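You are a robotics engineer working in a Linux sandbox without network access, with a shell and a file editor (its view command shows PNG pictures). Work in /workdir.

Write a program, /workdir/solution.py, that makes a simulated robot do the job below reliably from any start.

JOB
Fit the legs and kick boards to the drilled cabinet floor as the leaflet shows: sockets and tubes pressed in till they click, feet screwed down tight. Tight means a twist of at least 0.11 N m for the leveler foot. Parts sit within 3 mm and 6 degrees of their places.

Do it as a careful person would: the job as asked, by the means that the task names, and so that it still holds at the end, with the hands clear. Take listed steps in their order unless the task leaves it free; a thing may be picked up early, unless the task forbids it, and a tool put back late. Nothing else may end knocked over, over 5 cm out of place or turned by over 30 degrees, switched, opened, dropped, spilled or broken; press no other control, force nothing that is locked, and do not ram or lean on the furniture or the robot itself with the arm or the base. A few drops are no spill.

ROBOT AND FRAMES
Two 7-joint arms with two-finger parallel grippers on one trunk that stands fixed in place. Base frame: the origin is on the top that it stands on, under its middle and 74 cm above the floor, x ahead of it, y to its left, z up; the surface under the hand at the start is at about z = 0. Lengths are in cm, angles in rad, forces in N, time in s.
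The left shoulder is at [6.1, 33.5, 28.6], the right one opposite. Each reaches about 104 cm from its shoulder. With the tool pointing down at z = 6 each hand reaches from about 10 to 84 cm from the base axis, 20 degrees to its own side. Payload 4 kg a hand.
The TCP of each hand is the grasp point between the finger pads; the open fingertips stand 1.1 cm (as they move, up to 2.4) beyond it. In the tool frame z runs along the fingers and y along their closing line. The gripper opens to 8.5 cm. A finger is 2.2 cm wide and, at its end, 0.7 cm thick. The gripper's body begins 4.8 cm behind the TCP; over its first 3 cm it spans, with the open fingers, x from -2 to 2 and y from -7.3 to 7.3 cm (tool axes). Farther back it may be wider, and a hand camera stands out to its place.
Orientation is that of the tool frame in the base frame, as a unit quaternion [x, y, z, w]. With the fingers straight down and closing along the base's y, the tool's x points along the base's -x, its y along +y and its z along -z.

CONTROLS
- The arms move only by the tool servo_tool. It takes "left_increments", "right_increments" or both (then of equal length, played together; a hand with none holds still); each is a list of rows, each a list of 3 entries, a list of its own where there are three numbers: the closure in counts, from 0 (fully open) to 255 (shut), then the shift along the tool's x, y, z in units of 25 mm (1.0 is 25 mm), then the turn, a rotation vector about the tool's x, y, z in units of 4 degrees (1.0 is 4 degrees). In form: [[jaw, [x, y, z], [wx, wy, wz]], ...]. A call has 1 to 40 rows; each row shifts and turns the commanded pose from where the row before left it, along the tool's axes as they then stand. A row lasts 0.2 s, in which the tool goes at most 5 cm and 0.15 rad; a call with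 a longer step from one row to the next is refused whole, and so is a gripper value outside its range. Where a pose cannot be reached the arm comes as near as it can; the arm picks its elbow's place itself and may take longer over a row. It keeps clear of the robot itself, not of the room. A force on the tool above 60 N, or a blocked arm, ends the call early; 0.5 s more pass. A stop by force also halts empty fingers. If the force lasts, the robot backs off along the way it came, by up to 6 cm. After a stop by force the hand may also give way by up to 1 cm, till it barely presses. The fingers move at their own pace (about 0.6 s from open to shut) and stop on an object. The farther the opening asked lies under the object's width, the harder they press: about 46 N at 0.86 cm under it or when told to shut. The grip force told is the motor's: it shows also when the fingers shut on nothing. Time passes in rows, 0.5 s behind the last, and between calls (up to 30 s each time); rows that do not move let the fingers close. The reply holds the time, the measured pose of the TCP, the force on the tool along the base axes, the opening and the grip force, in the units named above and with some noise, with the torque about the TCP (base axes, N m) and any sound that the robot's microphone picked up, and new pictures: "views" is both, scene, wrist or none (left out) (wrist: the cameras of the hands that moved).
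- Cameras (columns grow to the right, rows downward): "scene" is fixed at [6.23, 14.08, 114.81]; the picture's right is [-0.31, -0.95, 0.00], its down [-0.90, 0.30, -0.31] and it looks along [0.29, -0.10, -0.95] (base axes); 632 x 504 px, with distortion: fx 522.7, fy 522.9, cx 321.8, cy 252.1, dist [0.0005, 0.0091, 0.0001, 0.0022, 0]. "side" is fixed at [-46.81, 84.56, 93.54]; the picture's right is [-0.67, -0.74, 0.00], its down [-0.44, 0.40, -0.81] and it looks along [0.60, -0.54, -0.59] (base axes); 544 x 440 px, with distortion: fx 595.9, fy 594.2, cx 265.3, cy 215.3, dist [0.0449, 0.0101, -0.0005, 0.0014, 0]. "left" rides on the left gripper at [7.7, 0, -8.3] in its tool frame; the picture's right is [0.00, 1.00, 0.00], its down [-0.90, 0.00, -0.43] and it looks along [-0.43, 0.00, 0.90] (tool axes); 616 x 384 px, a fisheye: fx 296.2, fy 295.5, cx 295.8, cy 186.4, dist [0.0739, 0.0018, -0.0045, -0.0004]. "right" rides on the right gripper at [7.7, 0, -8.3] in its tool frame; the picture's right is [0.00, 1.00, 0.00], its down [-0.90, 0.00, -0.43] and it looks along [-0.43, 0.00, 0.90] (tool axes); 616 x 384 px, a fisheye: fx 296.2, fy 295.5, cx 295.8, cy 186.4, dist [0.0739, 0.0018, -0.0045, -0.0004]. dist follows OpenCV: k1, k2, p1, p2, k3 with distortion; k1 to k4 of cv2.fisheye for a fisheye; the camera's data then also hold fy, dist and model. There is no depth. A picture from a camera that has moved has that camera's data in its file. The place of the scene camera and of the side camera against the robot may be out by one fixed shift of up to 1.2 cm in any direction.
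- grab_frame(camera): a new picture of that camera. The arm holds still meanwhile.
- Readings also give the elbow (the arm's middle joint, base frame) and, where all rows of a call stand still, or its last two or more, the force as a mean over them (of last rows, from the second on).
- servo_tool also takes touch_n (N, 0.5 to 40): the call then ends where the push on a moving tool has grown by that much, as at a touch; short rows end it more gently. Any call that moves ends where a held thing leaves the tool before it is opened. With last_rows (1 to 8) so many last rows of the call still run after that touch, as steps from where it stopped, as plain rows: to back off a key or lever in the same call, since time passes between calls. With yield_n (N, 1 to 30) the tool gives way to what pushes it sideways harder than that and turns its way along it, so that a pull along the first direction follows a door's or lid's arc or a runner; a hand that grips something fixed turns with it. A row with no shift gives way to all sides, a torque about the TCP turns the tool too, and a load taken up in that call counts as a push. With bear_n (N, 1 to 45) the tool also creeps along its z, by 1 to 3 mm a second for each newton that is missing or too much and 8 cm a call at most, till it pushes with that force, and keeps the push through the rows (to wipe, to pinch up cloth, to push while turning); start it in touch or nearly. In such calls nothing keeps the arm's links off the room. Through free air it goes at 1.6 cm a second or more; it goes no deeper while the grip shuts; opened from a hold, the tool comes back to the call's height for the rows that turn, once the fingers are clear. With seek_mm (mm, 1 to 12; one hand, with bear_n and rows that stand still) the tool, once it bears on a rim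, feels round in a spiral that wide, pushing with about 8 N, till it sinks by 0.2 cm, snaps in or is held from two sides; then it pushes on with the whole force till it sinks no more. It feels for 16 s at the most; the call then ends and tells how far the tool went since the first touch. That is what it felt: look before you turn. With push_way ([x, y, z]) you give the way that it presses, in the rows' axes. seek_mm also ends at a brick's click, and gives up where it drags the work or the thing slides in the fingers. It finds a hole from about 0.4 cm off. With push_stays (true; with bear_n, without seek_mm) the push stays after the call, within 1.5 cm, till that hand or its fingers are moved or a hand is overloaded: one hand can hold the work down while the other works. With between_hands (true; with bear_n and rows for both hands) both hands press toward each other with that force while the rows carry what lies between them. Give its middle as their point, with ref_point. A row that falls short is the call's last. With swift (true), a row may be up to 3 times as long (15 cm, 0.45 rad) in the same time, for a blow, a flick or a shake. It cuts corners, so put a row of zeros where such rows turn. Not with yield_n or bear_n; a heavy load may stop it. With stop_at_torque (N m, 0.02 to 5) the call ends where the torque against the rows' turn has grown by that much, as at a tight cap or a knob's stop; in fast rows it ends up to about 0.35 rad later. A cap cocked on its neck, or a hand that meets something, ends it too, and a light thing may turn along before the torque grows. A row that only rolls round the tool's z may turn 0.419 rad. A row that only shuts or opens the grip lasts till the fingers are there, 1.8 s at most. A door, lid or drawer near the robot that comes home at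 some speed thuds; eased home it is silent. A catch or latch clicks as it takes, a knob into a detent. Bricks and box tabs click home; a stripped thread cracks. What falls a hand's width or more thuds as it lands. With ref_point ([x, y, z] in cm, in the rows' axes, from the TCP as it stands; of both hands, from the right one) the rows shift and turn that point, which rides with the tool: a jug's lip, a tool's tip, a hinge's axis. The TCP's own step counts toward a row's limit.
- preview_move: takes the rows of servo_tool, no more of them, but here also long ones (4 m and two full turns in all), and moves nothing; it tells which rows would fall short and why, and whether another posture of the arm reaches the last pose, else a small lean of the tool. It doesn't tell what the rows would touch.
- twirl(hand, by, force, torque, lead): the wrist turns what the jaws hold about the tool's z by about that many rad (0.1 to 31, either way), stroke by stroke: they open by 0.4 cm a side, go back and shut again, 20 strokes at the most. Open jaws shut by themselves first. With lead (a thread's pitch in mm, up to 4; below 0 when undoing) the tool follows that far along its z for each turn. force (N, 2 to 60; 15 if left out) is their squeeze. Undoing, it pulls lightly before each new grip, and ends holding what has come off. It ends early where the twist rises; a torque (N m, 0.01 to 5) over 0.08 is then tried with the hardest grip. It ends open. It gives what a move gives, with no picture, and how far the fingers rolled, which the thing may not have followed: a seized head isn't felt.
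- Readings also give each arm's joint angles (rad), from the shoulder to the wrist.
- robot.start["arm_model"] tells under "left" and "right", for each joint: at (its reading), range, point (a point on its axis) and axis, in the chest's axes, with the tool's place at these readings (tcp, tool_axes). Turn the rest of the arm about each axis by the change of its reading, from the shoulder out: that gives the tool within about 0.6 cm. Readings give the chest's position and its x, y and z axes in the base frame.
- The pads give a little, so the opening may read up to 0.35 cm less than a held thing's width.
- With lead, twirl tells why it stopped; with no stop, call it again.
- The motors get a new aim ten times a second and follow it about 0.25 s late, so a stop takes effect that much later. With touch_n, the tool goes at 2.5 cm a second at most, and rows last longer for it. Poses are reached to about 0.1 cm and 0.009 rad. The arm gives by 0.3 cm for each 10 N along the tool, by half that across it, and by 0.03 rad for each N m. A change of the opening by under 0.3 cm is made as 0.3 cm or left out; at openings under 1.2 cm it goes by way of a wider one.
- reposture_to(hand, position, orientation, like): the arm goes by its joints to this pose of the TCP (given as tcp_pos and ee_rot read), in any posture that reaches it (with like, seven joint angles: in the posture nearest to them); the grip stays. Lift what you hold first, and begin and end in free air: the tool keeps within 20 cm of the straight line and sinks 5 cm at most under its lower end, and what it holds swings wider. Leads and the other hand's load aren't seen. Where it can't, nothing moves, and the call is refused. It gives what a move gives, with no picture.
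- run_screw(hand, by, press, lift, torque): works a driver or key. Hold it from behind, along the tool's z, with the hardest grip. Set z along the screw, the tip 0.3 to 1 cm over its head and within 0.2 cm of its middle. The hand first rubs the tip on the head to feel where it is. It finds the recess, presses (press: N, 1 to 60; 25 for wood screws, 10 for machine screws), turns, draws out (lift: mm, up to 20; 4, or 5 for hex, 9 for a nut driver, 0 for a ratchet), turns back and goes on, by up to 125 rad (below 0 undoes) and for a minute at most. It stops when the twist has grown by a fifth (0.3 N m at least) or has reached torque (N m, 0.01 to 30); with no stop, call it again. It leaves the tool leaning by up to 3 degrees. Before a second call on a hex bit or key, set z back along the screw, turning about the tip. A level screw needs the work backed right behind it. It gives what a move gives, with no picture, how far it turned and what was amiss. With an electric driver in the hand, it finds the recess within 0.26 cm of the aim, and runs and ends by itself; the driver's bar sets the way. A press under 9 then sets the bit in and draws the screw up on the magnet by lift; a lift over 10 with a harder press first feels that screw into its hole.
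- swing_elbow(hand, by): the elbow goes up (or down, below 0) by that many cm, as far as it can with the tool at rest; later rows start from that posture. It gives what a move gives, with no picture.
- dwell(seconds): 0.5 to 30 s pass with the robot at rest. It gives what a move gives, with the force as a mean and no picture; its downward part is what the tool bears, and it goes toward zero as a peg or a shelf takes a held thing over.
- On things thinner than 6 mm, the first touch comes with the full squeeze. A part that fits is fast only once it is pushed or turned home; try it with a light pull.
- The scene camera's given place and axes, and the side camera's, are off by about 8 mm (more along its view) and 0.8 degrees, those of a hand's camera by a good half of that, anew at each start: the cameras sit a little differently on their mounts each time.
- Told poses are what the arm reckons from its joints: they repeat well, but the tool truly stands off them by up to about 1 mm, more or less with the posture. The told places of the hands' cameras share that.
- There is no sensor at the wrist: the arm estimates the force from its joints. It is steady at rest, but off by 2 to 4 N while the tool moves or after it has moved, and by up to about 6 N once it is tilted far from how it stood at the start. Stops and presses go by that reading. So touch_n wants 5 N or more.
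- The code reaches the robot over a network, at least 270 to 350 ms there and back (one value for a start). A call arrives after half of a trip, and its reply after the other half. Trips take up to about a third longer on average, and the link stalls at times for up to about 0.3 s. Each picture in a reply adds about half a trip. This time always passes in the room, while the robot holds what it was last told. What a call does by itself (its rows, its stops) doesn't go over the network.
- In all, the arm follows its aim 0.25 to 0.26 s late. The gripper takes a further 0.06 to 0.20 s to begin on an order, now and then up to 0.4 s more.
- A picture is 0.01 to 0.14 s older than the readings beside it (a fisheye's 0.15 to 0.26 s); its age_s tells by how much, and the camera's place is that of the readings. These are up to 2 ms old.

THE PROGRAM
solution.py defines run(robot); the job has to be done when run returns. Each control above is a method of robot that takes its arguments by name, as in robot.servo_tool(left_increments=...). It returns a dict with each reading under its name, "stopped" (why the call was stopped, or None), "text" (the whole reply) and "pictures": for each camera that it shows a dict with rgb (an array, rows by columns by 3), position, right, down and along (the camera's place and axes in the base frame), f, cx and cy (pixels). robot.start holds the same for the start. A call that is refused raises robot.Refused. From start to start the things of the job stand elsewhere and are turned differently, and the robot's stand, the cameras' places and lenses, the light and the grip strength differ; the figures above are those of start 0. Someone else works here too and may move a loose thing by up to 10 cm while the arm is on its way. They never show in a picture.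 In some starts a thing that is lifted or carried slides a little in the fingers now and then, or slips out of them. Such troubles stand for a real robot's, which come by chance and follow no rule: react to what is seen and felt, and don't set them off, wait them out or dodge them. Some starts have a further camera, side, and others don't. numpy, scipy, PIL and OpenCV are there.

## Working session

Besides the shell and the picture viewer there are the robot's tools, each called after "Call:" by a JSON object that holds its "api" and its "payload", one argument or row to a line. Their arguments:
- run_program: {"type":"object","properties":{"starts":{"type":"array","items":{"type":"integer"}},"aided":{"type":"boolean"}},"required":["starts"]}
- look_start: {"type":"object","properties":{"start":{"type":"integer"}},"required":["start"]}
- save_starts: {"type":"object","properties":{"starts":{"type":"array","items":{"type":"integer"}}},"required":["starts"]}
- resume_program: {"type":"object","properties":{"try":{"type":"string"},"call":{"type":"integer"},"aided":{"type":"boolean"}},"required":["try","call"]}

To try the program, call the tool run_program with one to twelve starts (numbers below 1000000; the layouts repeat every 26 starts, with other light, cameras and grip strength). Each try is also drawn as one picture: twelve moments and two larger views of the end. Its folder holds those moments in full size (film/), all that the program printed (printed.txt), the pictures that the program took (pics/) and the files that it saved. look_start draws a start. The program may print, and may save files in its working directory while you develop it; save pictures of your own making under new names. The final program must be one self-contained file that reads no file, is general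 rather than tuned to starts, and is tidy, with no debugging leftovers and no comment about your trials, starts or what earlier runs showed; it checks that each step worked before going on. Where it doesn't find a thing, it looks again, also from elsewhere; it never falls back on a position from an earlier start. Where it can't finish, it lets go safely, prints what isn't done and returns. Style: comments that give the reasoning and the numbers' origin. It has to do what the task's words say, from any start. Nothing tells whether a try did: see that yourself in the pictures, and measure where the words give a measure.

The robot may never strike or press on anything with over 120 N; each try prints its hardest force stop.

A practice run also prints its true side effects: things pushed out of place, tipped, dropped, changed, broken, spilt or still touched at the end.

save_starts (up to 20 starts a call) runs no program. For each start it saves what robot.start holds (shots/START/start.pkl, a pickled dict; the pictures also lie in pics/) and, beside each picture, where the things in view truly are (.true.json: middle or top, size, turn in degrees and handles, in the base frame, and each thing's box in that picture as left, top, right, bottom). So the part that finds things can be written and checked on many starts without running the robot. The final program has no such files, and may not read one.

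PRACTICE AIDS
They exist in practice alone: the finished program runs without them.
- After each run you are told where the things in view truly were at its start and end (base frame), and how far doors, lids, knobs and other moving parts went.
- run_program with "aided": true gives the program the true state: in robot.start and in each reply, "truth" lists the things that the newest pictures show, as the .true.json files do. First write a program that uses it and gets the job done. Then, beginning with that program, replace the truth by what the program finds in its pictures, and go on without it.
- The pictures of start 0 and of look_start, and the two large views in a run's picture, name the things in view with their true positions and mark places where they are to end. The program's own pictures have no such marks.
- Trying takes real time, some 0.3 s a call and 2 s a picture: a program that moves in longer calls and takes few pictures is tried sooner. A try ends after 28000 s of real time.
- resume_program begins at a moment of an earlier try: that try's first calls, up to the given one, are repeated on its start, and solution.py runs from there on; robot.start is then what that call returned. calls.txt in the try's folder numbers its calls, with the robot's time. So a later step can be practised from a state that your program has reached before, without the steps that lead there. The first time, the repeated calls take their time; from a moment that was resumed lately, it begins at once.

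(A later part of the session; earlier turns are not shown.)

```bash
cd /workdir && cat src/p4*.py src/p5*.py
```

```text
# ======================================================================== moving an arm

class Setback(Exception):
    """A step went otherwise than planned; the job looks again and tries anew."""


STILL = [0.0, 0.0, 0.0]
ELBOW_ROOM = 0.12                    # joints are planned this far from their ends
WAY_GAP = 2.5                        # free moves keep this far from all that is known


class Arm:
    """One arm: its readings, its moves, and the ways that it can take between solids."""

    def __init__(self, robot, side):
        self.robot, self.side, self.chain = robot, side, Chain(robot.start, side)
        self.mount = np.eye(4)       # the camera's true pose in the frame of its told one
        self.opening = FULL_OPENING  # as last asked for
        self.load = None             # the thing in the fingers ...
        self.hold = None             # ... and its pose in the tool frame
        self.dice = np.random.default_rng(0)
        # Parked, the hand hangs 43 cm up and well out to its own side.
        self.parked = np.array([0.9 if side == "left" else -0.9, -0.1, 0, 1.55, 0, 1.6, 0]) * self.chain.signs
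        self.read(robot.start)
        self.aim = self.tool

    # ---------------------------------------------------------------- calls to the robot

    def read(self, reply):
        self.tool = shift(reply[f"{self.side}_tcp_pos"])
        self.tool[:3, :3] = Rotation.from_quat(reply[f"{self.side}_ee_rot"]).as_matrix()
        self.q = np.array(reply[f"{self.side}_joint angles"])
        self.force = np.array(reply[f"{self.side}_contact_force"])
        self.torque = np.array(reply[f"{self.side}_wrist_torque"])
        self.width = reply[f"{self.side}_gripper_width"]
        self.stopped, self.text = reply.get("stopped"), reply.get("text", "")
        if self.load:
            self.load.pose = self.tool @ self.hold

    def call(self, control, aim, **arguments):
        """Run a control that is meant to end at the aim.

        Rows add to the commanded pose, which the tool follows to 0.1 cm; after a stop or a push
        the robot goes on from where the tool stands.
        """
        try:
            self.read(getattr(self.robot, control)(**arguments))
        except self.robot.Refused as refusal:
            raise Setback(f"the {self.side} arm refuses a move: {refusal}") from None
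        distance, angle = apart(aim, self.tool)
        self.aim = aim if not self.stopped and distance < 0.25 and angle < 0.02 else self.tool

    def rows(self, steps, **options):
        """Play steps (poses, each in the frame of the one before) with the opening last asked for."""
        jaw = round(255 * (1 - self.opening / FULL_OPENING))
        for first in range(0, len(steps), 40):
            aim, rows = self.aim, []
            for step in steps[first:first + 40]:
                aim = aim @ step
                rows.append([jaw, (place(step) / 2.5).tolist(),
                             (Rotation.from_matrix(step[:3, :3]).as_rotvec() / (4 * DEG)).tolist()])
            self.call("servo_tool", aim, **{f"{self.side}_increments": rows}, **options)
            if self.stopped:
                break

    def line(self, goal, pace=2.5, **options):
        """Go straight to a pose, by `pace` cm a row; true if nothing stopped the tool."""
        distance, angle = apart(self.aim, goal)
        count = max(1, math.ceil(distance / pace), math.ceil(angle / 0.12))
        poses = [between(self.aim, goal, i / count) for i in range(count + 1)]
        self.rows([inv(a) @ b for a, b in zip(poses, poses[1:])], **options)
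        return not self.stopped

    def exactly(self, goal):
        """Go to a pose and take out what the servo leaves over (up to 0.1 cm and 0.009 rad)."""
        self.line(goal, 1.0)
        for _ in range(3):
            distance, angle = apart(self.tool, goal)
            if self.stopped or distance + 10 * angle < 0.05:
                break
            self.line(goal @ inv(self.tool) @ self.aim)

    def rise(self, by, pace=2.0, **options):
        return self.line(shift(by * Z) @ self.aim, pace, **options)

    def bear(self, force, rows, **options):
        """Push straight down with a force, for so many rows."""
        self.rows([np.eye(4)] * rows, bear_n=force, push_way=(-self.tool[2, :3]).tolist(), **options)
        self.aim = self.tool

    def fingers(self, opening):
        self.opening = opening
        self.rows([np.eye(4)])

    def repose(self, q):
        """Go by the joints; the robot wants the tool near the straight line, so long ways are halved."""
        way = place(self.chain.forward(np.linspace(self.q, q, 15))[0])
        along = unit(way[-1] - way[0])
        aside = way - way[0] - np.clip((way - way[0]) @ along, 0, length(way[-1] - way[0]))[:, None] * along
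        if length(aside).max() > 16 or way[:, 2].min() < min(way[0, 2], way[-1, 2]) - 3.5:
            self.repose((self.q + q) / 2)
            self.repose(q)
            return
        goal = self.chain.forward(q)[0]
        self.call("reposture_to", goal, hand=self.side, position=place(goal).tolist(),
                  orientation=Rotation.from_matrix(goal[:3, :3]).as_quat().tolist(), like=q.tolist())
        if self.stopped:
            raise Setback(f"the {self.side} arm was stopped on its way: {self.stopped}")

    # ---------------------------------------------------------------- room for the arm

    def hand_balls(self, opening=None):
        opening = self.width if opening is None else opening
        return np.vstack([pad_balls(opening), body_balls(opening)])

    def balls(self):
        """Middles and radii of the balls that cover the whole arm as it stands."""
        (links, radii), hand = self.chain.link_balls(self.q), self.hand_balls()
        return np.vstack([links, carry(self.tool, hand[:, :3])]), np.concatenate([radii, hand[:, 3]])

    def solids(self, q):
        """The arm in a posture, as an obstacle to the other one."""
        (links, radii), hand, tool = self.chain.link_balls(q), body_balls(FULL_OPENING), self.chain.forward(q)[0]
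        middles, radii = np.vstack([links, carry(tool, hand[:, :3])]), np.concatenate([radii, hand[:, 3]])
        tip = place(tool @ shift([0, 0, -3]))
        return [Solid(shift(middle), np.full(3, radius), True)
                for middle, radius in [*zip(middles[radii > 2.9], radii[radii > 2.9]), (tip, 7.5)]]

    def link_gaps(self, q, solids):
        """The links' gap from the solids, the table and, from the elbow on, the arm's own column."""
        middles, radii = self.chain.link_balls(q)
        return np.minimum.reduce([gaps(middles[:, 2:], radii[2:], solids),
                                  gaps(middles[:, 5:], radii[5:], COLUMNS[self.side]),
                                  (middles[..., 2] - radii).min(1)])

    def hand_gaps(self, tools, hand, solids):
        """The gap of balls that ride with the tool from the solids, the table and the arm's column."""
        middles = carry(tools, hand[:, :3])
        return np.minimum(gaps(middles, hand[:, 3], solids + COLUMNS[self.side] + [self.shoulder()]),
                          (middles[..., 2] - hand[:, 3]).min(1))

    def shoulder(self):
        return Solid(shift([*self.chain.points[0, :2], 30]), np.array([7.0, 7.0, 7.0]), True)

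    def postures(self, tools, solids, start=None):
        """For each tool pose the best joints and their cost (infinite where there are none).

        Dear are: a long way from `start`, a joint near its end, a straight wrist or elbow (where
        the joints race), a leaning elbow, and links close to something.
        """
        q = self.chain.postures(tools)
        with np.errstate(invalid="ignore"):
            room, bend = self.chain.room(q), np.minimum(np.abs(q[..., 5]), q[..., 3])
            cost = (0.4 * np.abs(q - (self.q if start is None else start)).max(-1) + 0.3 * np.abs(q[..., 2])
                    + 3 * np.maximum(0.4 - room, 0) + 4 * np.maximum(0.6 - bend, 0))
            cost = np.where((room > ELBOW_ROOM) & (bend > 0.25), cost, np.inf)
        some = np.isfinite(cost)
        if some.any():
            gap = self.link_gaps(q[some], solids)
            cost[some] += np.where(gap > 1.0, 0.5 * (3 - gap), np.inf)
        rows, best = np.arange(len(q)), cost.argmin(1)
        return q[rows, best], cost[rows, best]

    def track(self, q, goal, solids):
        """The joints after a straight move of the tool from posture q, or None if it is not to be made."""
        start = self.chain.forward(q)[0]
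        distance, angle = apart(start, goal)
        way = [q]
        for share in np.linspace(0, 1, 2 + int(distance / 2 + angle / 0.1))[1:]:
            way.append(self.chain.follow(way[-1], between(start, goal, share)))
        way = np.array(way)
        if (apart(self.chain.forward(way[-1])[0], goal)[0] < 0.05 and self.chain.room(way).min() > 0.05
                and np.abs(np.diff(way, axis=0)).max() < 0.35 and self.link_gaps(way, solids).min() > 0.5):
            return way[-1]
        return None

    def route(self, goal, solids):
        """Corners of a free way through joint space from here to the goal posture, or None.

        The corners are drawn from the two ends lifted straight up and from random postures between
        them; the shortest chain is checked leg by leg until one is free.
        """
        hand = self.hand_balls()
        if self.load:
            hand = np.vstack([hand, np.c_[carry(self.hold, balls(self.load.kind)),
                                          np.zeros(len(balls(self.load.kind)))]])

        def gap(q):
            tools = self.chain.forward(q)[0]
            lowest = (carry(tools, hand[:, :3])[..., 2] - hand[:, 3]).min(1)
            return np.minimum(self.link_gaps(q, solids), self.hand_gaps(tools, hand, solids)), lowest

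        nodes = [self.q, goal]
        for q in (self.q, goal):
            for _ in range(4):
                q = self.chain.follow(q, shift([0, 0, 6]) @ self.chain.forward(q)[0], 5)
                nodes.append(q)
        share = self.dice.random((60, 1))
        nodes += list(nodes[4] + share * (nodes[8] - nodes[4]) + self.dice.normal(0, 0.35, (60, 7)))
        nodes = np.array(nodes)
        clear, lowest = gap(nodes)
        # Ends that are near something excuse a way as near; low flat things are flown over in any case.
        least, floor = min(WAY_GAP, *(clear[:2] - 0.3)), min(10, *(lowest[:2] - 1))
        good = (clear > least) & (lowest > floor) & (self.chain.room(nodes) > 0.05)
        good[:2] = True
        nodes = nodes[good]
        cost = np.abs(nodes[:, None] - nodes).max(-1) + 0.4           # a halt costs as much as 0.4 rad
        checked = set()
        for _ in range(150):
            total, before = dijkstra(cost, indices=1, return_predecessors=True)
            if not np.isfinite(total[0]):
                break
            way = [0]
            while way[-1] != 1:
                way.append(before[way[-1]])
            for a, b in zip(way, way[1:]):
                if (a, b) not in checked:
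                    clear, lowest = gap(np.linspace(nodes[a], nodes[b], int(cost[a, b] / 0.03)))
                    if clear.min() < least or lowest.min() < floor:
                        cost[a, b] = cost[b, a] = np.inf
                        break
                    checked.add((a, b))
            else:
                return nodes[way[1:]]
        return None

    def travel(self, goal, solids):
        """Take a free way to the goal posture."""
        way = self.route(goal, solids)
        if way is None:
            raise Setback(f"the {self.side} arm finds no free way")
        for q in way:
            self.repose(q)


# ======================================================================== choosing grips

# A grip: tool poses in the part's frame (all round the axis for a round part), the part's width
# there, what speaks against it, and whether it is firm and upright enough to fit the part with.
Grip = namedtuple("Grip", "tools width cost fits")
Stand = namedtuple("Stand", "cost tool q opening")      # one of those poses as an arm can take it
Plan = namedtuple("Plan", "cost arm part grip pick goal put")
LIFT = 7.0                           # parts are approached from, and lifted to, this far above
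PICK_PLAYS, PUT_PLAYS = (2.6, 1.4, 0.8), (1.4, 0.8)     # how much wider than a part the fingers open


def grip(point, width, spins, pitch, bite, cost, fits=True, aside=0.0):
    """Fingers round a point of the part, pitched by degrees, their tips `bite` cm past the point."""
    tool = turn(Y, pitch * DEG) @ DOWN @ shift([aside, 0, bite - tip_reach(width)])
    return Grip(shift(point) @ turn(Z, np.multiply(spins, DEG)) @ tool, width, cost, fits)


@functools.cache
def grips(kind):
    """The ways to hold a kind, the best first."""
    around, both, found = np.arange(0, 360, 15), (-1, 1), []
    if kind == "socket":             # by the collar, the fingertips just short of the flange
        found.append(grip([0, 0, 2.9], 3.7, around, 0, 1.05, 0))
        found += [grip([0, 0, 3.3], 3.7, around, s * pitch, 0.9, 0.5 + pitch / 40)
                  for pitch in (10, 20, 35) for s in both]
    elif kind == "foot":             # by the pad's rim; in the rack the tips cannot go under it
        found += [grip([0, 0, 2.7], 4.8, around, 0, bite, 1.1 - bite) for bite in (1.1, 0.65)]
        found += [grip([0, 0, 2.7], 4.8, around, s * pitch, 0.4, 1 + pitch / 40)
                  for pitch in (10, 20, 35) for s in both]
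        found += [grip([0, 0, 2.7], 4.8, around, 0, 0.4, 3, False, 0.7 * s) for s in both]
    elif kind == "tube":
        found += [grip([0, 0, 6.6], 2.8, around, pitch, 1.5, abs(pitch) / 40) for pitch in (0, -25, 25)]
        # Lying, its axis is 1.4 over the table, and a fingertip's corner may go 1.15 under the axis.
        # Beside a rack (1.4 or 1.8 high) it can only be pinched from above its widest part.
        for pitch, s, z, under in itertools.product(range(45, 136, 15), both, (5.4, 7.6, 1.8), (1.15, 0.6, -0.2, -0.6)):
            if under > 0 or pitch == 90:
                bite = (under - 1.1 * abs(math.cos(pitch * DEG))) / math.sin(pitch * DEG)
                found.append(grip([0, 0, z], 2.8, around, s * pitch, bite,
                                  0.5 + abs(z - 5.4) / 3 + 2 * (1.15 - under), pitch <= 60 and z > 5 and under > 1))
    elif kind == "connector":        # its +x side takes the long board, so no finger may lie there
        found += [grip([0.4, 0.4, z], 2.6, [spin], pitch, 1.4, abs(pitch) / 40 + (z - 7) / 2, spin % 180 == 0)
                  for spin in (0, 90, 180, 270) for pitch in (0, -20, 20, -40, 40) for z in (7, 8, 8.7)]
    else:                            # boards: across the upper edge, best over the middle
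        found += [grip([x, 0, 7.0], 1.2, [spin], pitch, bite, abs(pitch) / 40 + abs(x) / 4 + 1.6 - bite)
                  for spin in (0, 180) for x in (0, -3, 3, -6, 6) for pitch in (0, -20, 20, -40, 40)
                  for bite in (1.6, 0.0)]
    return sorted(found, key=lambda way: way.cost)


def levelled(thing):
    """A thing's pose; a round one is turned about its axis till its y lies level."""
    up = thing.pose[2, :2]
    if thing.kind not in ROUND or length(up) < 0.01:
        return thing.pose
    return thing.pose @ turn(Z, math.atan2(up[1], up[0]))


def stand(arm, grip, thing, solids, plays):
    """The best way for an arm to stand in a grip at a thing, or None.

    The hand must get there from above with its fingers open by one of the plays, the first for choice.
    """
    tools = levelled(thing) @ grip.tools
    tools = tools[(tools[:, 2, 2] < -0.3) & (np.abs(tools[:, 2, 1]) < 0.55)]
    near = [solid for solid in solids if solid.distance(thing.middle()[None])[0] < 30]
    if len(tools):
        tools = tools[arm.hand_gaps(tools, pad_balls(grip.width), near) > 0.1]
    if not len(tools):
        return None
    ways = (shift(np.outer([0, 1.5, 3, 5, LIFT], Z))[:, None] @ tools).reshape(-1, 4, 4)

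    def gap(hand, solids):
        return arm.hand_gaps(ways, hand, solids).reshape(5, -1).min(0)

    cost, openings = np.full((2, len(tools)), np.inf)
    for i, opening in enumerate(np.minimum(grip.width + np.array(plays), FULL_OPENING)):
        if np.isinf(cost).any():
            body = gap(body_balls(opening), near)
            free = (np.isinf(cost) & (body > 0.25) & (gap(pad_balls(opening + 0.2), near) > 0.1)
                    & (gap(arm.hand_balls(opening), thing.solids()) > 0))
            cost[free], openings[free] = 0.5 * i + 0.6 * np.maximum(1.8 - body[free], 0), opening
    tools, cost, openings = (values[np.isfinite(cost)] for values in (tools, cost, openings))
    if not len(tools):
        return None
    q, posture_cost = arm.postures(tools, solids)
    cost += posture_cost + 1.5 * (1 + tools[:, 2, 2]) + 4 * np.abs(tools[:, 2, 1])      # best upright and level
    for i in np.argsort(cost)[:3]:
        if np.isfinite(cost[i]) and arm.track(q[i], shift([0, 0, LIFT]) @ tools[i], solids) is not None:
            return Stand(cost[i], tools[i], q[i], openings[i])
    return None


class Planner:
    """Finds the arm and the grip that bring a part to a goal, while all else stays as it is."""

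    def __init__(self, arms, solids):
        """solids(arm, part) gives what is in an arm's way besides that part."""
        self.arms, self.solids, self.stands = arms, functools.cache(solids), {}

    def stand(self, arm, way, thing, part, plays):
        key = arm, id(way), thing, part, plays
        if key not in self.stands:
            self.stands[key] = stand(arm, way, thing, self.solids(arm, part), plays)
        return self.stands[key]

    def best(self, part, start, goals, fitting):
        """The best plan that takes the part from a start to one of the goals (all things of its kind)."""
        best = None
        for way in grips(part.kind):
            if best and best.cost < way.cost + 2:       # picking and putting hardly ever cost less
                break
            for arm in self.arms if way.fits or not fitting else ():
                pick = self.stand(arm, way, start, part, PICK_PLAYS)
                for goal in goals if pick else ():
                    put = self.stand(arm, way, goal, part, PUT_PLAYS)
                    if put and (not best or way.cost + pick.cost + put.cost < best.cost):
                        best = Plan(way.cost + pick.cost + put.cost, arm, part, way, pick, goal, put)
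        return best

    def direct(self, parts, seats):
        """The best plan that fits one of the parts in one of the seats, or None."""
        found = [self.best(part, part, seats, True) for part in parts]
        return min(filter(None, found), key=lambda plan: plan.cost, default=None)

    def staged(self, part, seats, spots):
        """The best plan that sets a part down on one of the spots so that it can be fitted from there."""
        kind, found = part.kind, []
        for tilt in (0, 90) if kind == "tube" else (0,):
            for spot in spots:
                goals = [Thing(kind, pose) for pose in
                         spun(shift(spot) @ resting(kind, tilt), kind, 8 if tilt or kind not in ROUND else 1)]
                others = self.solids(self.arms[0], part)
                for goal in goals:
                    points = carry(goal.pose, balls(kind))
                    if gaps(points[None, points[:, 2] > spot[2] + 1], 0, others)[0] > 0.9:
                        first = self.best(part, part, [goal], False)
                        second = first and self.best(part, goal, seats, True)
                        if second:
                            found.append(first._replace(cost=first.cost + second.cost + tilt / 45))
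                if len(found) > 2:
                    break
        return min(found, key=lambda plan: plan.cost, default=None)
```

```bash
cd /workdir && cat src/p6*.py
```

```text
# ======================================================================== keeping track of the bench

def camera_on(point, bearing, slant, distance):
    """A camera that looks at a point, leaning toward the bearing by `slant` degrees (below 0: away)."""
    return (flat(*point[:2], bearing, point[2]) @ turn(Y, -slant * DEG) @ turn(X, math.pi)
            @ turn(Z, math.pi / 2) @ shift([0, 0, -distance]))


def solids_of(things):
    return [solid for thing in things for solid in thing.solids()]


class Bench:
    """What is where, as the hand cameras have seen it."""

    def __init__(self, robot):
        self.robot = robot
        self.arms = [Arm(robot, "left"), Arm(robot, "right")]
        self.floor, self.furniture, self.parts = None, [], []
        # What is in the way but has no model. At first that is all up to the leaflet's height.
        self.blocks = [box(22, 120, -120, 120, 0, 29)]
        self.bare = None             # a map of where the table is bare

    def other(self, arm):
        return self.arms[arm is self.arms[0]]

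    def fitted(self, kind=None):
        return [part for part in self.parts if part.seat is not None and kind in (None, part.kind)]

    def loose(self, kind):
        return [part for part in self.parts if part.seat is None and part.kind == kind]

    def things(self, *but):
        return [thing for thing in (self.floor, *self.furniture, *self.parts) if thing and thing not in but]

    def obstacles(self, arm, part=None, parked=False):
        other = self.other(arm)
        return (POST + COLUMNS[other.side] + other.solids(other.parked if parked else other.q)
                + self.blocks + solids_of(self.things(part, arm.load)))

    def cover(self, *but):
        """What may hide a thing in a picture; the racks do not, as parts stand in them."""
        return solids_of(thing for thing in self.things(*but) if thing.kind != "racks")

    def park(self, arm):
        if np.abs(arm.q - arm.parked).max() > 0.2:
            arm.travel(arm.parked, self.obstacles(arm))

    def go(self, arm, q):
        self.park(self.other(arm))
        arm.travel(q, self.obstacles(arm))

    # ---------------------------------------------------------------- looking

    def look(self, arm):
        return View(self.robot.grab_frame(camera=arm.side)["pictures"][arm.side], arm, self.arms)

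    def look_from(self, arms, cameras):
        """A list with a picture from the handiest of the camera poses (the first for choice), if any can be had."""
        tools, ways = np.array(cameras) @ inv(CAMERA), []
        for arm in arms:
            solids = self.obstacles(arm, parked=True)
            q, cost = arm.postures(tools, solids)
            cost[arm.hand_gaps(tools, arm.hand_balls(), solids) < 2] = np.inf
            ways += [(cost[i] + i / len(cost), arm, q[i]) for i in np.flatnonzero(np.isfinite(cost))]
        for _, arm, q in sorted(ways, key=lambda way: way[0])[:3]:
            self.park(self.other(arm))
            if arm.route(q, self.obstacles(arm)) is not None:
                self.go(arm, q)
                return [self.look(arm)]
        return []

    def sweep(self, arm):
        """Four pictures from 45 cm that cover an arm's half of the bench."""
        side, views = 1 if arm.side == "left" else -1, []
        for x, y, bearing in ((27, 54, 150), (38, 42, 10), (42, 12, -30), (16, 12, -110)):
            views += self.look_from([arm], [camera_on([x, side * y, 45], side * (bearing + more) * DEG, slant, 0)
                                            for slant in (0, 10) for more in (0, -20, 20)])
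        return views

    def circle(self, arm):
        """Three pictures of the floor with the hand turned differently, which tell how its camera sits."""
        middle, views = place(self.floor.pose @ shift([0, 0, FLOOR_TOP])), []
        bearing = math.atan2(*(middle - arm.chain.points[0])[1::-1])
        for aside in (-75, 0, 75):
            views += self.look_from([arm], [camera_on(middle, bearing + (aside + more) * DEG, 0, 40) @ shift([0, 3, 0])
                                            for more in (0, 15, -15, 30, -30)])
        return views

    def survey(self):
        """Look over the whole bench, calibrate both hand cameras on the floor, and find everything."""
        for arm in self.arms:        # up and back first: the hands may start just over the leaflet
            back = unit((arm.chain.points[0] - place(arm.tool)) * [1, 1, 0])
            arm.line(shift(6 * back + max(0, 35 - arm.tool[2, 3]) * Z) @ arm.tool, 4)
        views = []
        for arm in self.arms[::-1]:
            views += self.sweep(arm)
            self.find_floor(views)
            views += self.circle(arm)
            self.find_floor(views)
        self.find_furniture(views)
        self.blocks = []
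        self.find_parts(views)

    def find_floor(self, views):
        """Find the cabinet floor wherever it lies; its front is the side with the blue label."""
        mounts, found = {arm: arm.mount for arm in self.arms}, []
        for pose in guesses("floor", np.eye(4), np.arange(0, 180, 5) * DEG, views, [], 2):
            floor = Thing("floor", pose)
            for reach in (14, 5):
                score = fit(floor, views, [], [2, 2, 0, 0, 0, 0.1], reach=reach, mounts=self.arms)
            found.append((score, floor, [arm.mount for arm in self.arms]))
            for arm in self.arms:
                arm.mount = mounts[arm]
        score, floor, mounts = max(found, key=lambda find: find[0], default=(0, None, None))
        if score < 0.4:
            raise Setback("the cabinet floor is not to be seen")
        for arm, mount in zip(self.arms, mounts):
            arm.mount = mount
        label = [(x, y, FLOOR_TOP) for x in range(-2, 6) for y in (-8, -7, -6, -5)]
        floor.pose = max(spun(floor.pose, "floor", 2),
                         key=lambda pose: shade(carry(pose, label), views, [], lambda view: view.tint("label")))
        self.floor = floor

    def find_furniture(self, views):
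        """The racks, and the leaflets of this bench and the next."""
        self.furniture = []
        for kind, yaws, count, flips in (("racks", range(0, 180, 5), 1, 2), ("leaflet", range(-75, 76, 5), 3, 1)):
            for pose in guesses(kind, np.eye(4), np.multiply(yaws, DEG), views, [], count):
                things = [Thing(kind, pose) for pose in spun(pose, kind, flips)]
                for thing, reach in itertools.product(things, (14, 6)):
                    thing.score = fit(thing, views, [], [3, 3, 0, 0, 0, 0.15], reach=reach)
                best = max(things, key=lambda thing: thing.score)
                if best.score > 0.45:
                    self.furniture.append(best)

    def find_parts(self, views):
        """Find the parts that are not known yet."""
        for kinds in (BOARDS, ("connector", *ROUND)):
            wanted = [kind for kind in kinds for _ in range(len(SEATS[kind]) - len(self.loose(kind) + self.fitted(kind)))]
            self.parts += search(wanted, views, self.cover()) if wanted else []
        if self.bare is None:
            self.bare = evidence("table", views, [], [0])[0] - evidence("racks", views, [], [1])[0]

    def refit_floor(self, view):
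        """Find the floor, with what is fitted to it, in a picture from close by.

        The fit is free to take up the arm's own error, so that it holds for this hand as it stands.
        """
        floor, riders = self.floor, self.fitted()
        known = flat(*place(floor.pose)[:2], heading(floor.pose))
        for reach in (8, 20):
            floor.pose = known
            for part in riders:
                part.pose = known @ part.seat
            score = fit(floor, [view], self.cover(floor, *riders), [1, 1, 0.1, 0.003, 0.003, 0.05],
                        reach=reach, riders=riders)
            if score > 0.45:
                return score
        raise Setback("the cabinet floor is not where it was")

    def refit_part(self, part, views):
        """Find a loose part near where it was, in pictures from close by; true if it is there."""
        cover = self.cover(part)
        found = settle(part.kind, [part.pose], views, cover, 8)
        if found.score < 0.55:
            found = max(found, settle(part.kind, variants(found), views, cover, 8), key=lambda thing: thing.score)
        part.score = found.score
        if found.score < 0.35:
            return False
        part.pose = found.pose
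        return True

    def check_ends(self, tube):
        """Look at an end of a lying tube, and turn its pose about if the dark bore is not where it has it."""
        cover, cameras = self.cover(tube), []
        for slant, distance, more, end in itertools.product((50, 40), (22, 30), (0, -25, 25), (1, 0)):
            out = tube.pose[:3, 2] * (2 * end - 1)
            point = place(tube.pose @ shift([0, 0, 9.1 * end]))
            camera = camera_on(point, math.atan2(out[1], out[0]) + more * DEG, -slant, distance)
            if not any(solid.hides(place(camera), point[None])[0] for solid in cover + POST):
                cameras.append(camera)
        views = self.look_from(self.arms, cameras)
        if not views or not self.refit_part(tube, views):
            raise Setback("a tube is not where it was")
        if (place(views[0].pose) - tube.middle()) @ tube.pose[:3, 2] < 0:
            tube.pose = tube.pose @ END_OVER
        tube.depth = self.bore_depth(tube, views)
        if tube.depth < 0.45:
            tube.pose = tube.pose @ END_OVER
        tube.checked = True

    def bore_depth(self, tube, views):
        """How much darker the middle of a tube's upper end is than its rim."""
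        ring = turn(Z, np.arange(16) * math.pi / 8)[:, :3, 0]
        rim, middle = (shade(carry(tube.pose, radius * ring + 9.1 * Z), views, [], lambda view: view.light)
                       for radius in (1.2, 0.4))
        return rim - middle


END_OVER = shift([0, 0, 9.1]) @ turn(Y, math.pi)


# ======================================================================== the job

ORDER = ("socket", "tube", "long board", "connector", "short board", "foot")
# How far over its seat a part first meets what it goes into or over.
ENTRY = {"socket": 1.2, "tube": 2.5, "long board": 6.2, "connector": 9.0, "short board": 9.0, "foot": 1.6}
TOUCH = 6                            # the force reading is off by up to 4 N while the tool moves


class Job(Bench):
    """The leaflet's steps."""

    def run(self):
        self.survey()
        self.assemble()

    def assemble(self):
        for kind in ORDER:
            for _ in range(12):
                if len(self.fitted(kind)) == len(SEATS[kind]):
                    break
                self.step(kind)

    def step(self, kind):
        for tube in self.loose("tube") if kind == "tube" else ():
            if abs(tube.pose[2, 2]) < 0.5 and not tube.checked:
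                self.check_ends(tube)
        plan = self.choose(kind)
        if self.fetch(plan):
            if plan.goal.seat is None:
                self.set_down(plan)
            else:
                self.insert(plan)

    def seats(self, kind):
        """The free seats of a kind, as things."""
        free = [seat for seat in SEATS[kind] if not any(part.seat is seat for part in self.parts)]
        return [Thing(kind, self.floor.pose @ seat, seat) for seat in free]

    def spots(self, part):
        """Places to set a part down: the floor's middle, and bare table in good reach."""
        cells = CELLS[::6, ::6].reshape(-1, 2)
        points = np.c_[cells, np.ones(len(cells))]
        room = np.min([solid.distance(points) for solid in
                       solids_of(self.things(part)) + POST + COLUMNS["left"] + COLUMNS["right"]], 0)
        bare = cv2.erode(self.bare, np.ones((19, 19)))[::6, ::6].ravel() > 0.5
        # With the fingers down, a hand reaches from 28 to 70 cm from its shoulder's axis.
        out = np.array([length(cells - arm.chain.points[0, :2]) for arm in self.arms])
        reach = np.minimum(np.minimum(out - 30, 66 - out), 5).clip(-10)
        worth = np.minimum(room, 10) + reach.max(0) + 0.3 * reach.min(0) - length(points - part.middle()) / 20
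        worth[~bare | (room < 5)] = -np.inf
        spots = [place(self.floor.pose @ shift([0, 0, FLOOR_TOP]))]
        while len(spots) < 7 and np.isfinite(worth.max()):
            spots.append(points[worth.argmax()] * [1, 1, 0])
            worth[length(points - spots[-1]) < 12] = -np.inf
        return spots

    def choose(self, kind):
        planner = Planner(self.arms, lambda arm, part: self.obstacles(arm, part, parked=True))
        parts, seats = self.loose(kind), self.seats(kind)
        plan = planner.direct(parts, seats)
        for part in parts:
            plan = plan or planner.staged(part, seats, self.spots(part))
        if not plan:
            raise Setback(f"no hand gets at a {kind}")
        return plan

    def above(self, arm, stand, by):
        """The posture with the tool that far over a stand."""
        q = stand.q
        for share in (0.25, 0.5, 0.75, 1):
            q = arm.chain.follow(q, shift(share * by * Z) @ stand.tool, 4)
        return q

    def fetch(self, plan):
        """Pick a part up, after a look at it from close by; false if that calls for a new plan."""
        arm, part = plan.arm, plan.part
        arm.fingers(plan.pick.opening)
        self.go(arm, self.above(arm, plan.pick, LIFT))
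        before = part.pose
        if not self.refit_part(part, [self.look(arm)]):
            raise Setback(f"a {part.kind} is not where it was")
        moved = part.pose @ inv(before)
        if part.kind in ROUND:       # its spin about its own axis means nothing
            moved = swung(before, part.pose, part.kind)
        tool = moved @ plan.pick.tool
        distance, angle = apart(tool, plan.pick.tool)
        if distance > 1.0 or angle > 10 * DEG:
            return False
        arm.line(shift(3.5 * Z) @ tool, 2.0)
        arm.exactly(shift(3.5 * Z) @ tool)
        if not arm.rise(-3.5, 0.5, touch_n=TOUCH + 2):
            raise Setback(f"the hand met something on its way to a {part.kind}")
        arm.fingers(0)
        if abs(arm.width - plan.grip.width + 0.1) > 0.4:
            raise Setback(f"the fingers missed a {part.kind}")
        # Closing, the fingers bring the part to their middle and square with their pads.
        arm.load, arm.hold = part, centred(inv(arm.tool) @ part.pose, inv(tool) @ part.pose, part.kind)
        arm.rise(LIFT)
        return True

    def set_down(self, plan):
        arm, part = plan.arm, plan.part
        self.go(arm, self.above(arm, plan.put, 4))
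        self.refit_load(arm, self.look(arm))
        tool = self.tool_for(arm, plan.goal)
        arm.line(shift(1.0 * Z) @ tool, 1.0)
        arm.rise(-1.5, 0.1, touch_n=TOUCH)
        self.let_go(arm, plan.put.opening)

    def tool_for(self, arm, goal):
        """The tool pose that has the load at a goal."""
        if goal.kind in ROUND:
            return swung(arm.load.pose, goal.pose, goal.kind) @ arm.tool
        return goal.pose @ inv(arm.hold)

    def refit_load(self, arm, view):
        """See how the load sits in the fingers: it can slide along the pads and turn between them."""
        part = arm.load
        part.score = fit(part, [view], self.cover(part), [0.3, 0.08, 0.15, 0.01, 0.06, 0.01], arm.tool, 10)
        arm.hold = inv(arm.tool) @ part.pose

    def let_go(self, arm, opening):
        arm.load = None
        arm.fingers(opening)
        arm.rise(LIFT)

    def insert(self, plan):
        arm, part, seat, entry = plan.arm, plan.part, plan.goal.seat, ENTRY[plan.part.kind]
        self.go(arm, self.above(arm, plan.put, entry + 2))
        view = self.look(arm)
        self.refit_load(arm, view)
        self.refit_floor(view)
        goal = Thing(part.kind, self.floor.pose @ seat)
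        tool = self.tool_for(arm, goal)

        def left():
            return arm.tool[2, 3] - tool[2, 3]

        arm.exactly(shift((entry + 0.5) * Z) @ tool)
        arm.rise(-entry - 0.8, 0.15, touch_n=TOUCH)
        if left() > 0.6:
            arm.bear(15, 3, seek_mm=4)
        if part.kind in ("socket", "tube"):
            for force in (35, 45):
                arm.bear(force, 5)
                if "snap" in arm.text:
                    break
        self.let_go(arm, plan.put.opening)
        part.seat, part.pose = seat, goal.pose
        self.refit_floor(self.look(arm))


def swung(before, after, kind):
    """The least motion that brings a round part's axis and middle from one pose to another."""
    axis = np.cross(before[:3, 2], after[:3, 2])
    swing = turn(unit(axis), math.atan2(length(axis), before[:3, 2] @ after[:3, 2]))
    return shift(Thing(kind, after).middle()) @ swing @ shift(-Thing(kind, before).middle())


def centred(measured, planned, kind):
    """A part's pose in the tool frame: along the pads as measured, across them as planned."""
    change = measured @ inv(planned)
    pitch = Rotation.from_matrix(change[:3, :3]).as_rotvec()[1]
    return shift(place(change) * [1, 0, 1]) @ turn(Y, pitch) @ planned


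def run(robot):
    Job(robot).run()
```

```bash
cd /workdir && cat dev.py devlib.py; cat solution.py
```

```text
# development harness: logs every call, keeps checkpoints and picture states
import sys; sys.path.insert(0,'/workdir')
import core, pickle, traceback, re, time
from core import *
np.set_printoptions(precision=2,suppress=True,linewidth=200)
KIND={'drilled cabinet floor':'floor','long kick board':'long board','short kick board':'short board','corner connector':'connector','leveler socket':'socket','leveler tube':'tube','leveler foot':'foot'}
LOG=open('log.txt','w'); S=dict(n=0,t=0,truth=[],job=None,looks=[],depth=0)
def log(*a): print('  '*S['depth']+' '.join(str(x) for x in a),file=LOG,flush=True)
def rv(p): return Rotation.from_matrix(p[:3,:3]).as_rotvec()/DEG
class Proxy:
    def __init__(s,r): s.r=r; s.start=r.start; s.Refused=r.Refused
    def __getattr__(s,name):
        def f(**k):
            try: r=getattr(s.r,name)(**k)
            except s.Refused as e: log('REFUSED',name,e); raise
            S['n']+=1; S['t']=r.get('t',S['t']); S['last']=(name,k,r)
            if 'truth' in r and r['truth']: S['truth']=r['truth']
            return r
        return f
def vs(t):
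    c=t.middle()
    if t.kind in BOARDS: c=place(t.pose@shift([0,2.35,4.5]))
    if t.kind=='connector': c=place(t.pose@shift([.4,.4,4.5]))
    T=[u for u in S['truth'] if KIND.get(u['name'])==t.kind]
    s='%s %s tilt %.1f sc %.2f'%(t.kind,c,math.acos(np.clip(t.pose[2,2],-1,1))/DEG,t.score)
    if T:
        u=min(T,key=lambda u:length(c-u['centre'])); s+=' ERR %s ttilt %s'%(c-u['centre'],u.get('tilt'))
        if t.kind not in ROUND: s+=' dyaw %.1f'%((heading(t.pose)/DEG-u['yaw']+180)%360-180)
    return s
def wrap(cls,name,before=None,after=None,quiet=False):
    if not hasattr(cls,name): return
    f=getattr(cls,name)
    def g(self,*a,**k):
        x=before(self,*a,**k) if before else None
        if not quiet: log('>',name,*[getattr(v,'side',getattr(v,'kind',v if isinstance(v,(str,int,float)) else '')) for v in a]); S['depth']+=1
        try:
            r=f(self,*a,**k)
            if after: after(self,r,x,*a,**k)
            return r
        except Setback as e:
            if not getattr(e,'seen',0): log('!! SETBACK',e); e.seen=1
            raise
        finally:
            if not quiet: S['depth']-=1
    setattr(cls,name,g)
def called(arm,r,x,control,aim,**k):
    rows=k.get(arm.side+'_increments',[]); d=inv(arm.tool)@aim
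    o={a:b for a,b in k.items() if a not in(arm.side+'_increments','hand','position','orientation','like','push_way')}
    extra=[l for l in arm.text.split('\n') if re.search('heard|reach|felt|went|sank|stopp|twist|left the',l) and 'increments' not in l]
    log('#%d %.0fs %s %s%s %s'%(S['n'],S['t'],arm.side[0].upper(),control[:5],len(rows) or '',o or ''),'at',place(arm.tool),'off',place(aim)-place(arm.tool),rv(aim@inv(arm.tool)).round(1),'F',arm.force.round(1),'T',arm.torque,'w',arm.width,arm.stopped or '',' | '.join(extra)[:300])
wrap(Arm,'call',after=called,quiet=True)
def looked(job,v,x,arm):
    log('#%d look %d'%(S['n'],len(S['looks'])),arm.side)
    cv2.imwrite('look%03d.png'%len(S['looks']),v.rgb[...,::-1].astype(np.uint8))
    S['looks'].append(dict(n=S['n'],side=arm.side,picture={k:w for k,w in S['last'][2]['pictures'][arm.side].items() if k!='rgb'},truth=S['truth'],state=state(job)))
    pickle.dump(S['looks'][-1],open('look%03d.pkl'%(len(S['looks'])-1),'wb'))
def state(job):
    r=job.robot; job.robot=None
    for a in job.arms: a.robot=None
    b=pickle.dumps(job); job.robot=r
    for a in job.arms: a.robot=r
    return b
def restore(b,robot=None):
    job=pickle.loads(b); job.robot=robot
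    for a in job.arms: a.robot=robot
    for p in job.parts:
        if p.seat is not None: p.seat=min(SEATS[p.kind],key=lambda s:length(place(s)-place(p.seat)))
    return job
wrap(Job,'look',after=looked,quiet=True)
def checkpoint(job,*a):
    open('state%04d.pkl'%S['n'],'wb').write(state(job)); log('== checkpoint',S['n'],*a,'t',S['t'],'cpu %.0f'%time.process_time())
wrap(Job,'step',before=checkpoint)
wrap(Job,'survey',after=lambda j,r,x:[log(vs(t)) for t in j.things()])
wrap(Job,'choose',after=lambda j,p,x,*a:log('plan',p.arm.side,'cost %.1f grip %.1f'%(p.cost,p.grip.cost),p.part.middle(),'->',p.goal.middle(),'seat' if p.goal.seat is not None else 'STAGE','z',p.pick.tool[:3,2],p.put.tool[:3,2],'open',p.pick.opening,p.put.opening))
wrap(Job,'refit_part',after=lambda j,r,x,p,*a:log('part',vs(p),'moved',p.middle()-x),before=lambda j,p,*a:p.middle(),quiet=True)
wrap(Job,'refit_load',after=lambda j,r,x,a,*b:log('load',vs(a.load),'change',place(a.hold@inv(x)),rv(a.hold@inv(x)).round(1)),before=lambda j,a,*b:a.hold,quiet=True)
wrap(Job,'refit_floor',after=lambda j,r,x,*b:log('floor %.2f'%(r or 0),vs(j.floor),'change',place(j.floor.pose)-place(x),rv(j.floor.pose@inv(x))),before=lambda j,*b:j.floor.pose,quiet=True)
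wrap(Job,'check_ends',after=lambda j,r,x,t:log('ends %.2f'%t.depth,t.pose[:3,2]))
for n in ('fetch','insert','set_down','screw','recover','find_again','finish','verify'): wrap(Job,n)
def main(robot,resume=None,then=None):
    p=Proxy(robot)
    try:
        if resume:
            folder,n=resume; S['n']=n
            job=restore(open('/workdir/runs/%s/state%04d.pkl'%(folder,n),'rb').read(),p)
            (then or Job.assemble)(job)
        else:
            job=Job(p); (then or Job.run)(job)
    except Exception:
        log(traceback.format_exc()); print(traceback.format_exc()[-600:])
    print('t',S['t'],'calls',S['n'],'cpu %.0f'%time.process_time())
# development only: fake robot start + logging wrapper
import pickle, numpy as np
class FakeRobot:
    class Refused(Exception): pass
    def __init__(s,i): s.start=pickle.load(open(f'/workdir/shots/{i}/start.pkl','rb'))
import glob, math
import core
from core import *
KIND={'drilled cabinet floor':'floor','long kick board':'long board','short kick board':'short board','corner connector':'connector','leveler socket':'socket','leveler tube':'tube','leveler foot':'foot'}
def true_thing(t):
    k=KIND[t['name']]; c=np.array(t['centre']); yaw=t['yaw']*DEG
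    if k=='floor': p=flat(c[0],c[1],yaw)
    elif k in BOARDS: p=flat(c[0],c[1],yaw,c[2]-4.5)@shift([0,-2.35,0])
    elif k=='connector': p=flat(c[0],c[1],yaw,c[2]-4.5)@shift([-.4,-.4,0])
    elif k=='tube' and t['tilt']>60: p=flat(c[0],c[1],yaw,c[2])@turn(Y,math.pi/2)@shift([0,0,-4.55])
    else: p=shift(c-[0,0,height(k)/2])
    th=Thing(k,p); th.true=t; return th
class Stub:
    class Refused(Exception): pass
def surveys(): return sorted(glob.glob('/workdir/runs/*/survey.pkl'),key=lambda f:int(f.split('start')[1].split('/')[0]))
def load_survey(f):
    if isinstance(f,int): f=glob.glob(f'/workdir/runs/*_start{f}/survey.pkl')[0]
    D=pickle.load(open(f,'rb')); r=Stub(); r.start=D['start']
    arms={s:Arm(r,s) for s in ('left','right')}; views=[]
    for d in D['data']:
        for s,a in arms.items(): a.q,a.tool,a.width=d['q'][s],d['tool'][s],d['width'][s]
        v=View(d['picture'],arms[d['side']],arms.values()); v.tag=d['tag']; views.append(v)
    tr=[]
    for t in D['truth']:
        if t['name'] in KIND and not any(u.true['name']==t['name'] and length(np.subtract(u.true['centre'],t['centre']))<1 for u in tr): tr.append(true_thing(t))
    return arms,views,tr
def grid(ims,cols,out='/workdir/v/a.png',sc=1):
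    ims=[cv2.resize(np.clip(i,0,255).astype(np.uint8),None,fx=sc,fy=sc,interpolation=cv2.INTER_AREA if sc<1 else cv2.INTER_CUBIC) for i in ims]
    ims=[np.dstack([i]*3) if i.ndim==2 else i for i in ims]
    H=max(i.shape[0] for i in ims);W=max(i.shape[1] for i in ims)
    ims=[cv2.copyMakeBorder(i,0,H-i.shape[0],0,W-i.shape[1],0) for i in ims]
    while len(ims)%cols: ims.append(ims[0]*0)
    cv2.imwrite(out,np.vstack([np.hstack(ims[i:i+cols]) for i in range(0,len(ims),cols)])[...,::-1])
def draw(view,things,solids=(),zoom=None,size=60,sc=4,reach=2):
    """picture (crop round zoom point) with model edges in green and found edges in red"""
    im=view.rgb
    if zoom is not None:
        c=view.pixels(np.asarray(zoom,float)); x0,y0=int(c[0])-size,int(c[1])-size
        im=cv2.warpAffine(im,np.float32([[sc,0,-(x0-.5)*sc-.5],[0,sc,-(y0-.5)*sc-.5]]),(2*size*sc,2*size*sc),flags=cv2.INTER_CUBIC)
    else: x0=y0=0; im=cv2.resize(im,None,fx=sc,fy=sc,interpolation=cv2.INTER_CUBIC)
    im=np.ascontiguousarray(255*(np.clip(im,0,255)/255)**0.7).astype(np.uint8)
    for t in things:
        f=edges(t,view,list(solids),reach)
        for p,m,s in zip(view.pixels(f.points),f.miss,f.strength):
            u=(p-[x0,y0]+.5)*sc-.5
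            cv2.circle(im,(int(round(u[0])),int(round(u[1]))),1,(0,255,0) if s>.3 and abs(m)<.8 else (255,255,0) if s>.3 else (255,0,0),-1)
    return im
def calibrated(f):
    arms,views,tr=load_survey(f)
    T=[t for t in tr if t.kind=='floor'][0]; fl=Thing('floor',T.pose)
    for r in (14,5): fit(fl,views,[],[2,2,0,0,0,.1],reach=r,mounts=list(arms.values()))
    return arms,views,tr,fl
np.set_printoptions(precision=2,suppress=True,linewidth=170)
def load_look(run,i):
    """-> job (state just before the fit), view, truth"""
    import os
    d=glob.glob(f'/workdir/runs/{run}*')[0] if not os.path.isdir(f'/workdir/runs/{run}') else f'/workdir/runs/{run}'
    L=pickle.load(open(f'{d}/look{i:03d}.pkl','rb')); job=pickle.loads(L['state'])
    for p in job.parts:
        if p.seat is not None: p.seat=min(SEATS[p.kind],key=lambda s:length(place(s)-place(p.seat)))
    pic=dict(L['picture'],rgb=cv2.imread(f'{d}/look{i:03d}.png')[...,::-1])
    arm=[a for a in job.arms if a.side==L['side']][0]
    return job,View(pic,arm,job.arms),L['truth']
def nearest(job,xy,kind=None): return min([p for p in job.parts if kind in (None,p.kind)],key=lambda p:length(p.middle()[:2]-xy))
import sys; sys.path.insert(0,'/workdir')
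import dev, core
core.ORDER=core.ORDER[:2]
def run(robot): dev.main(robot)
```

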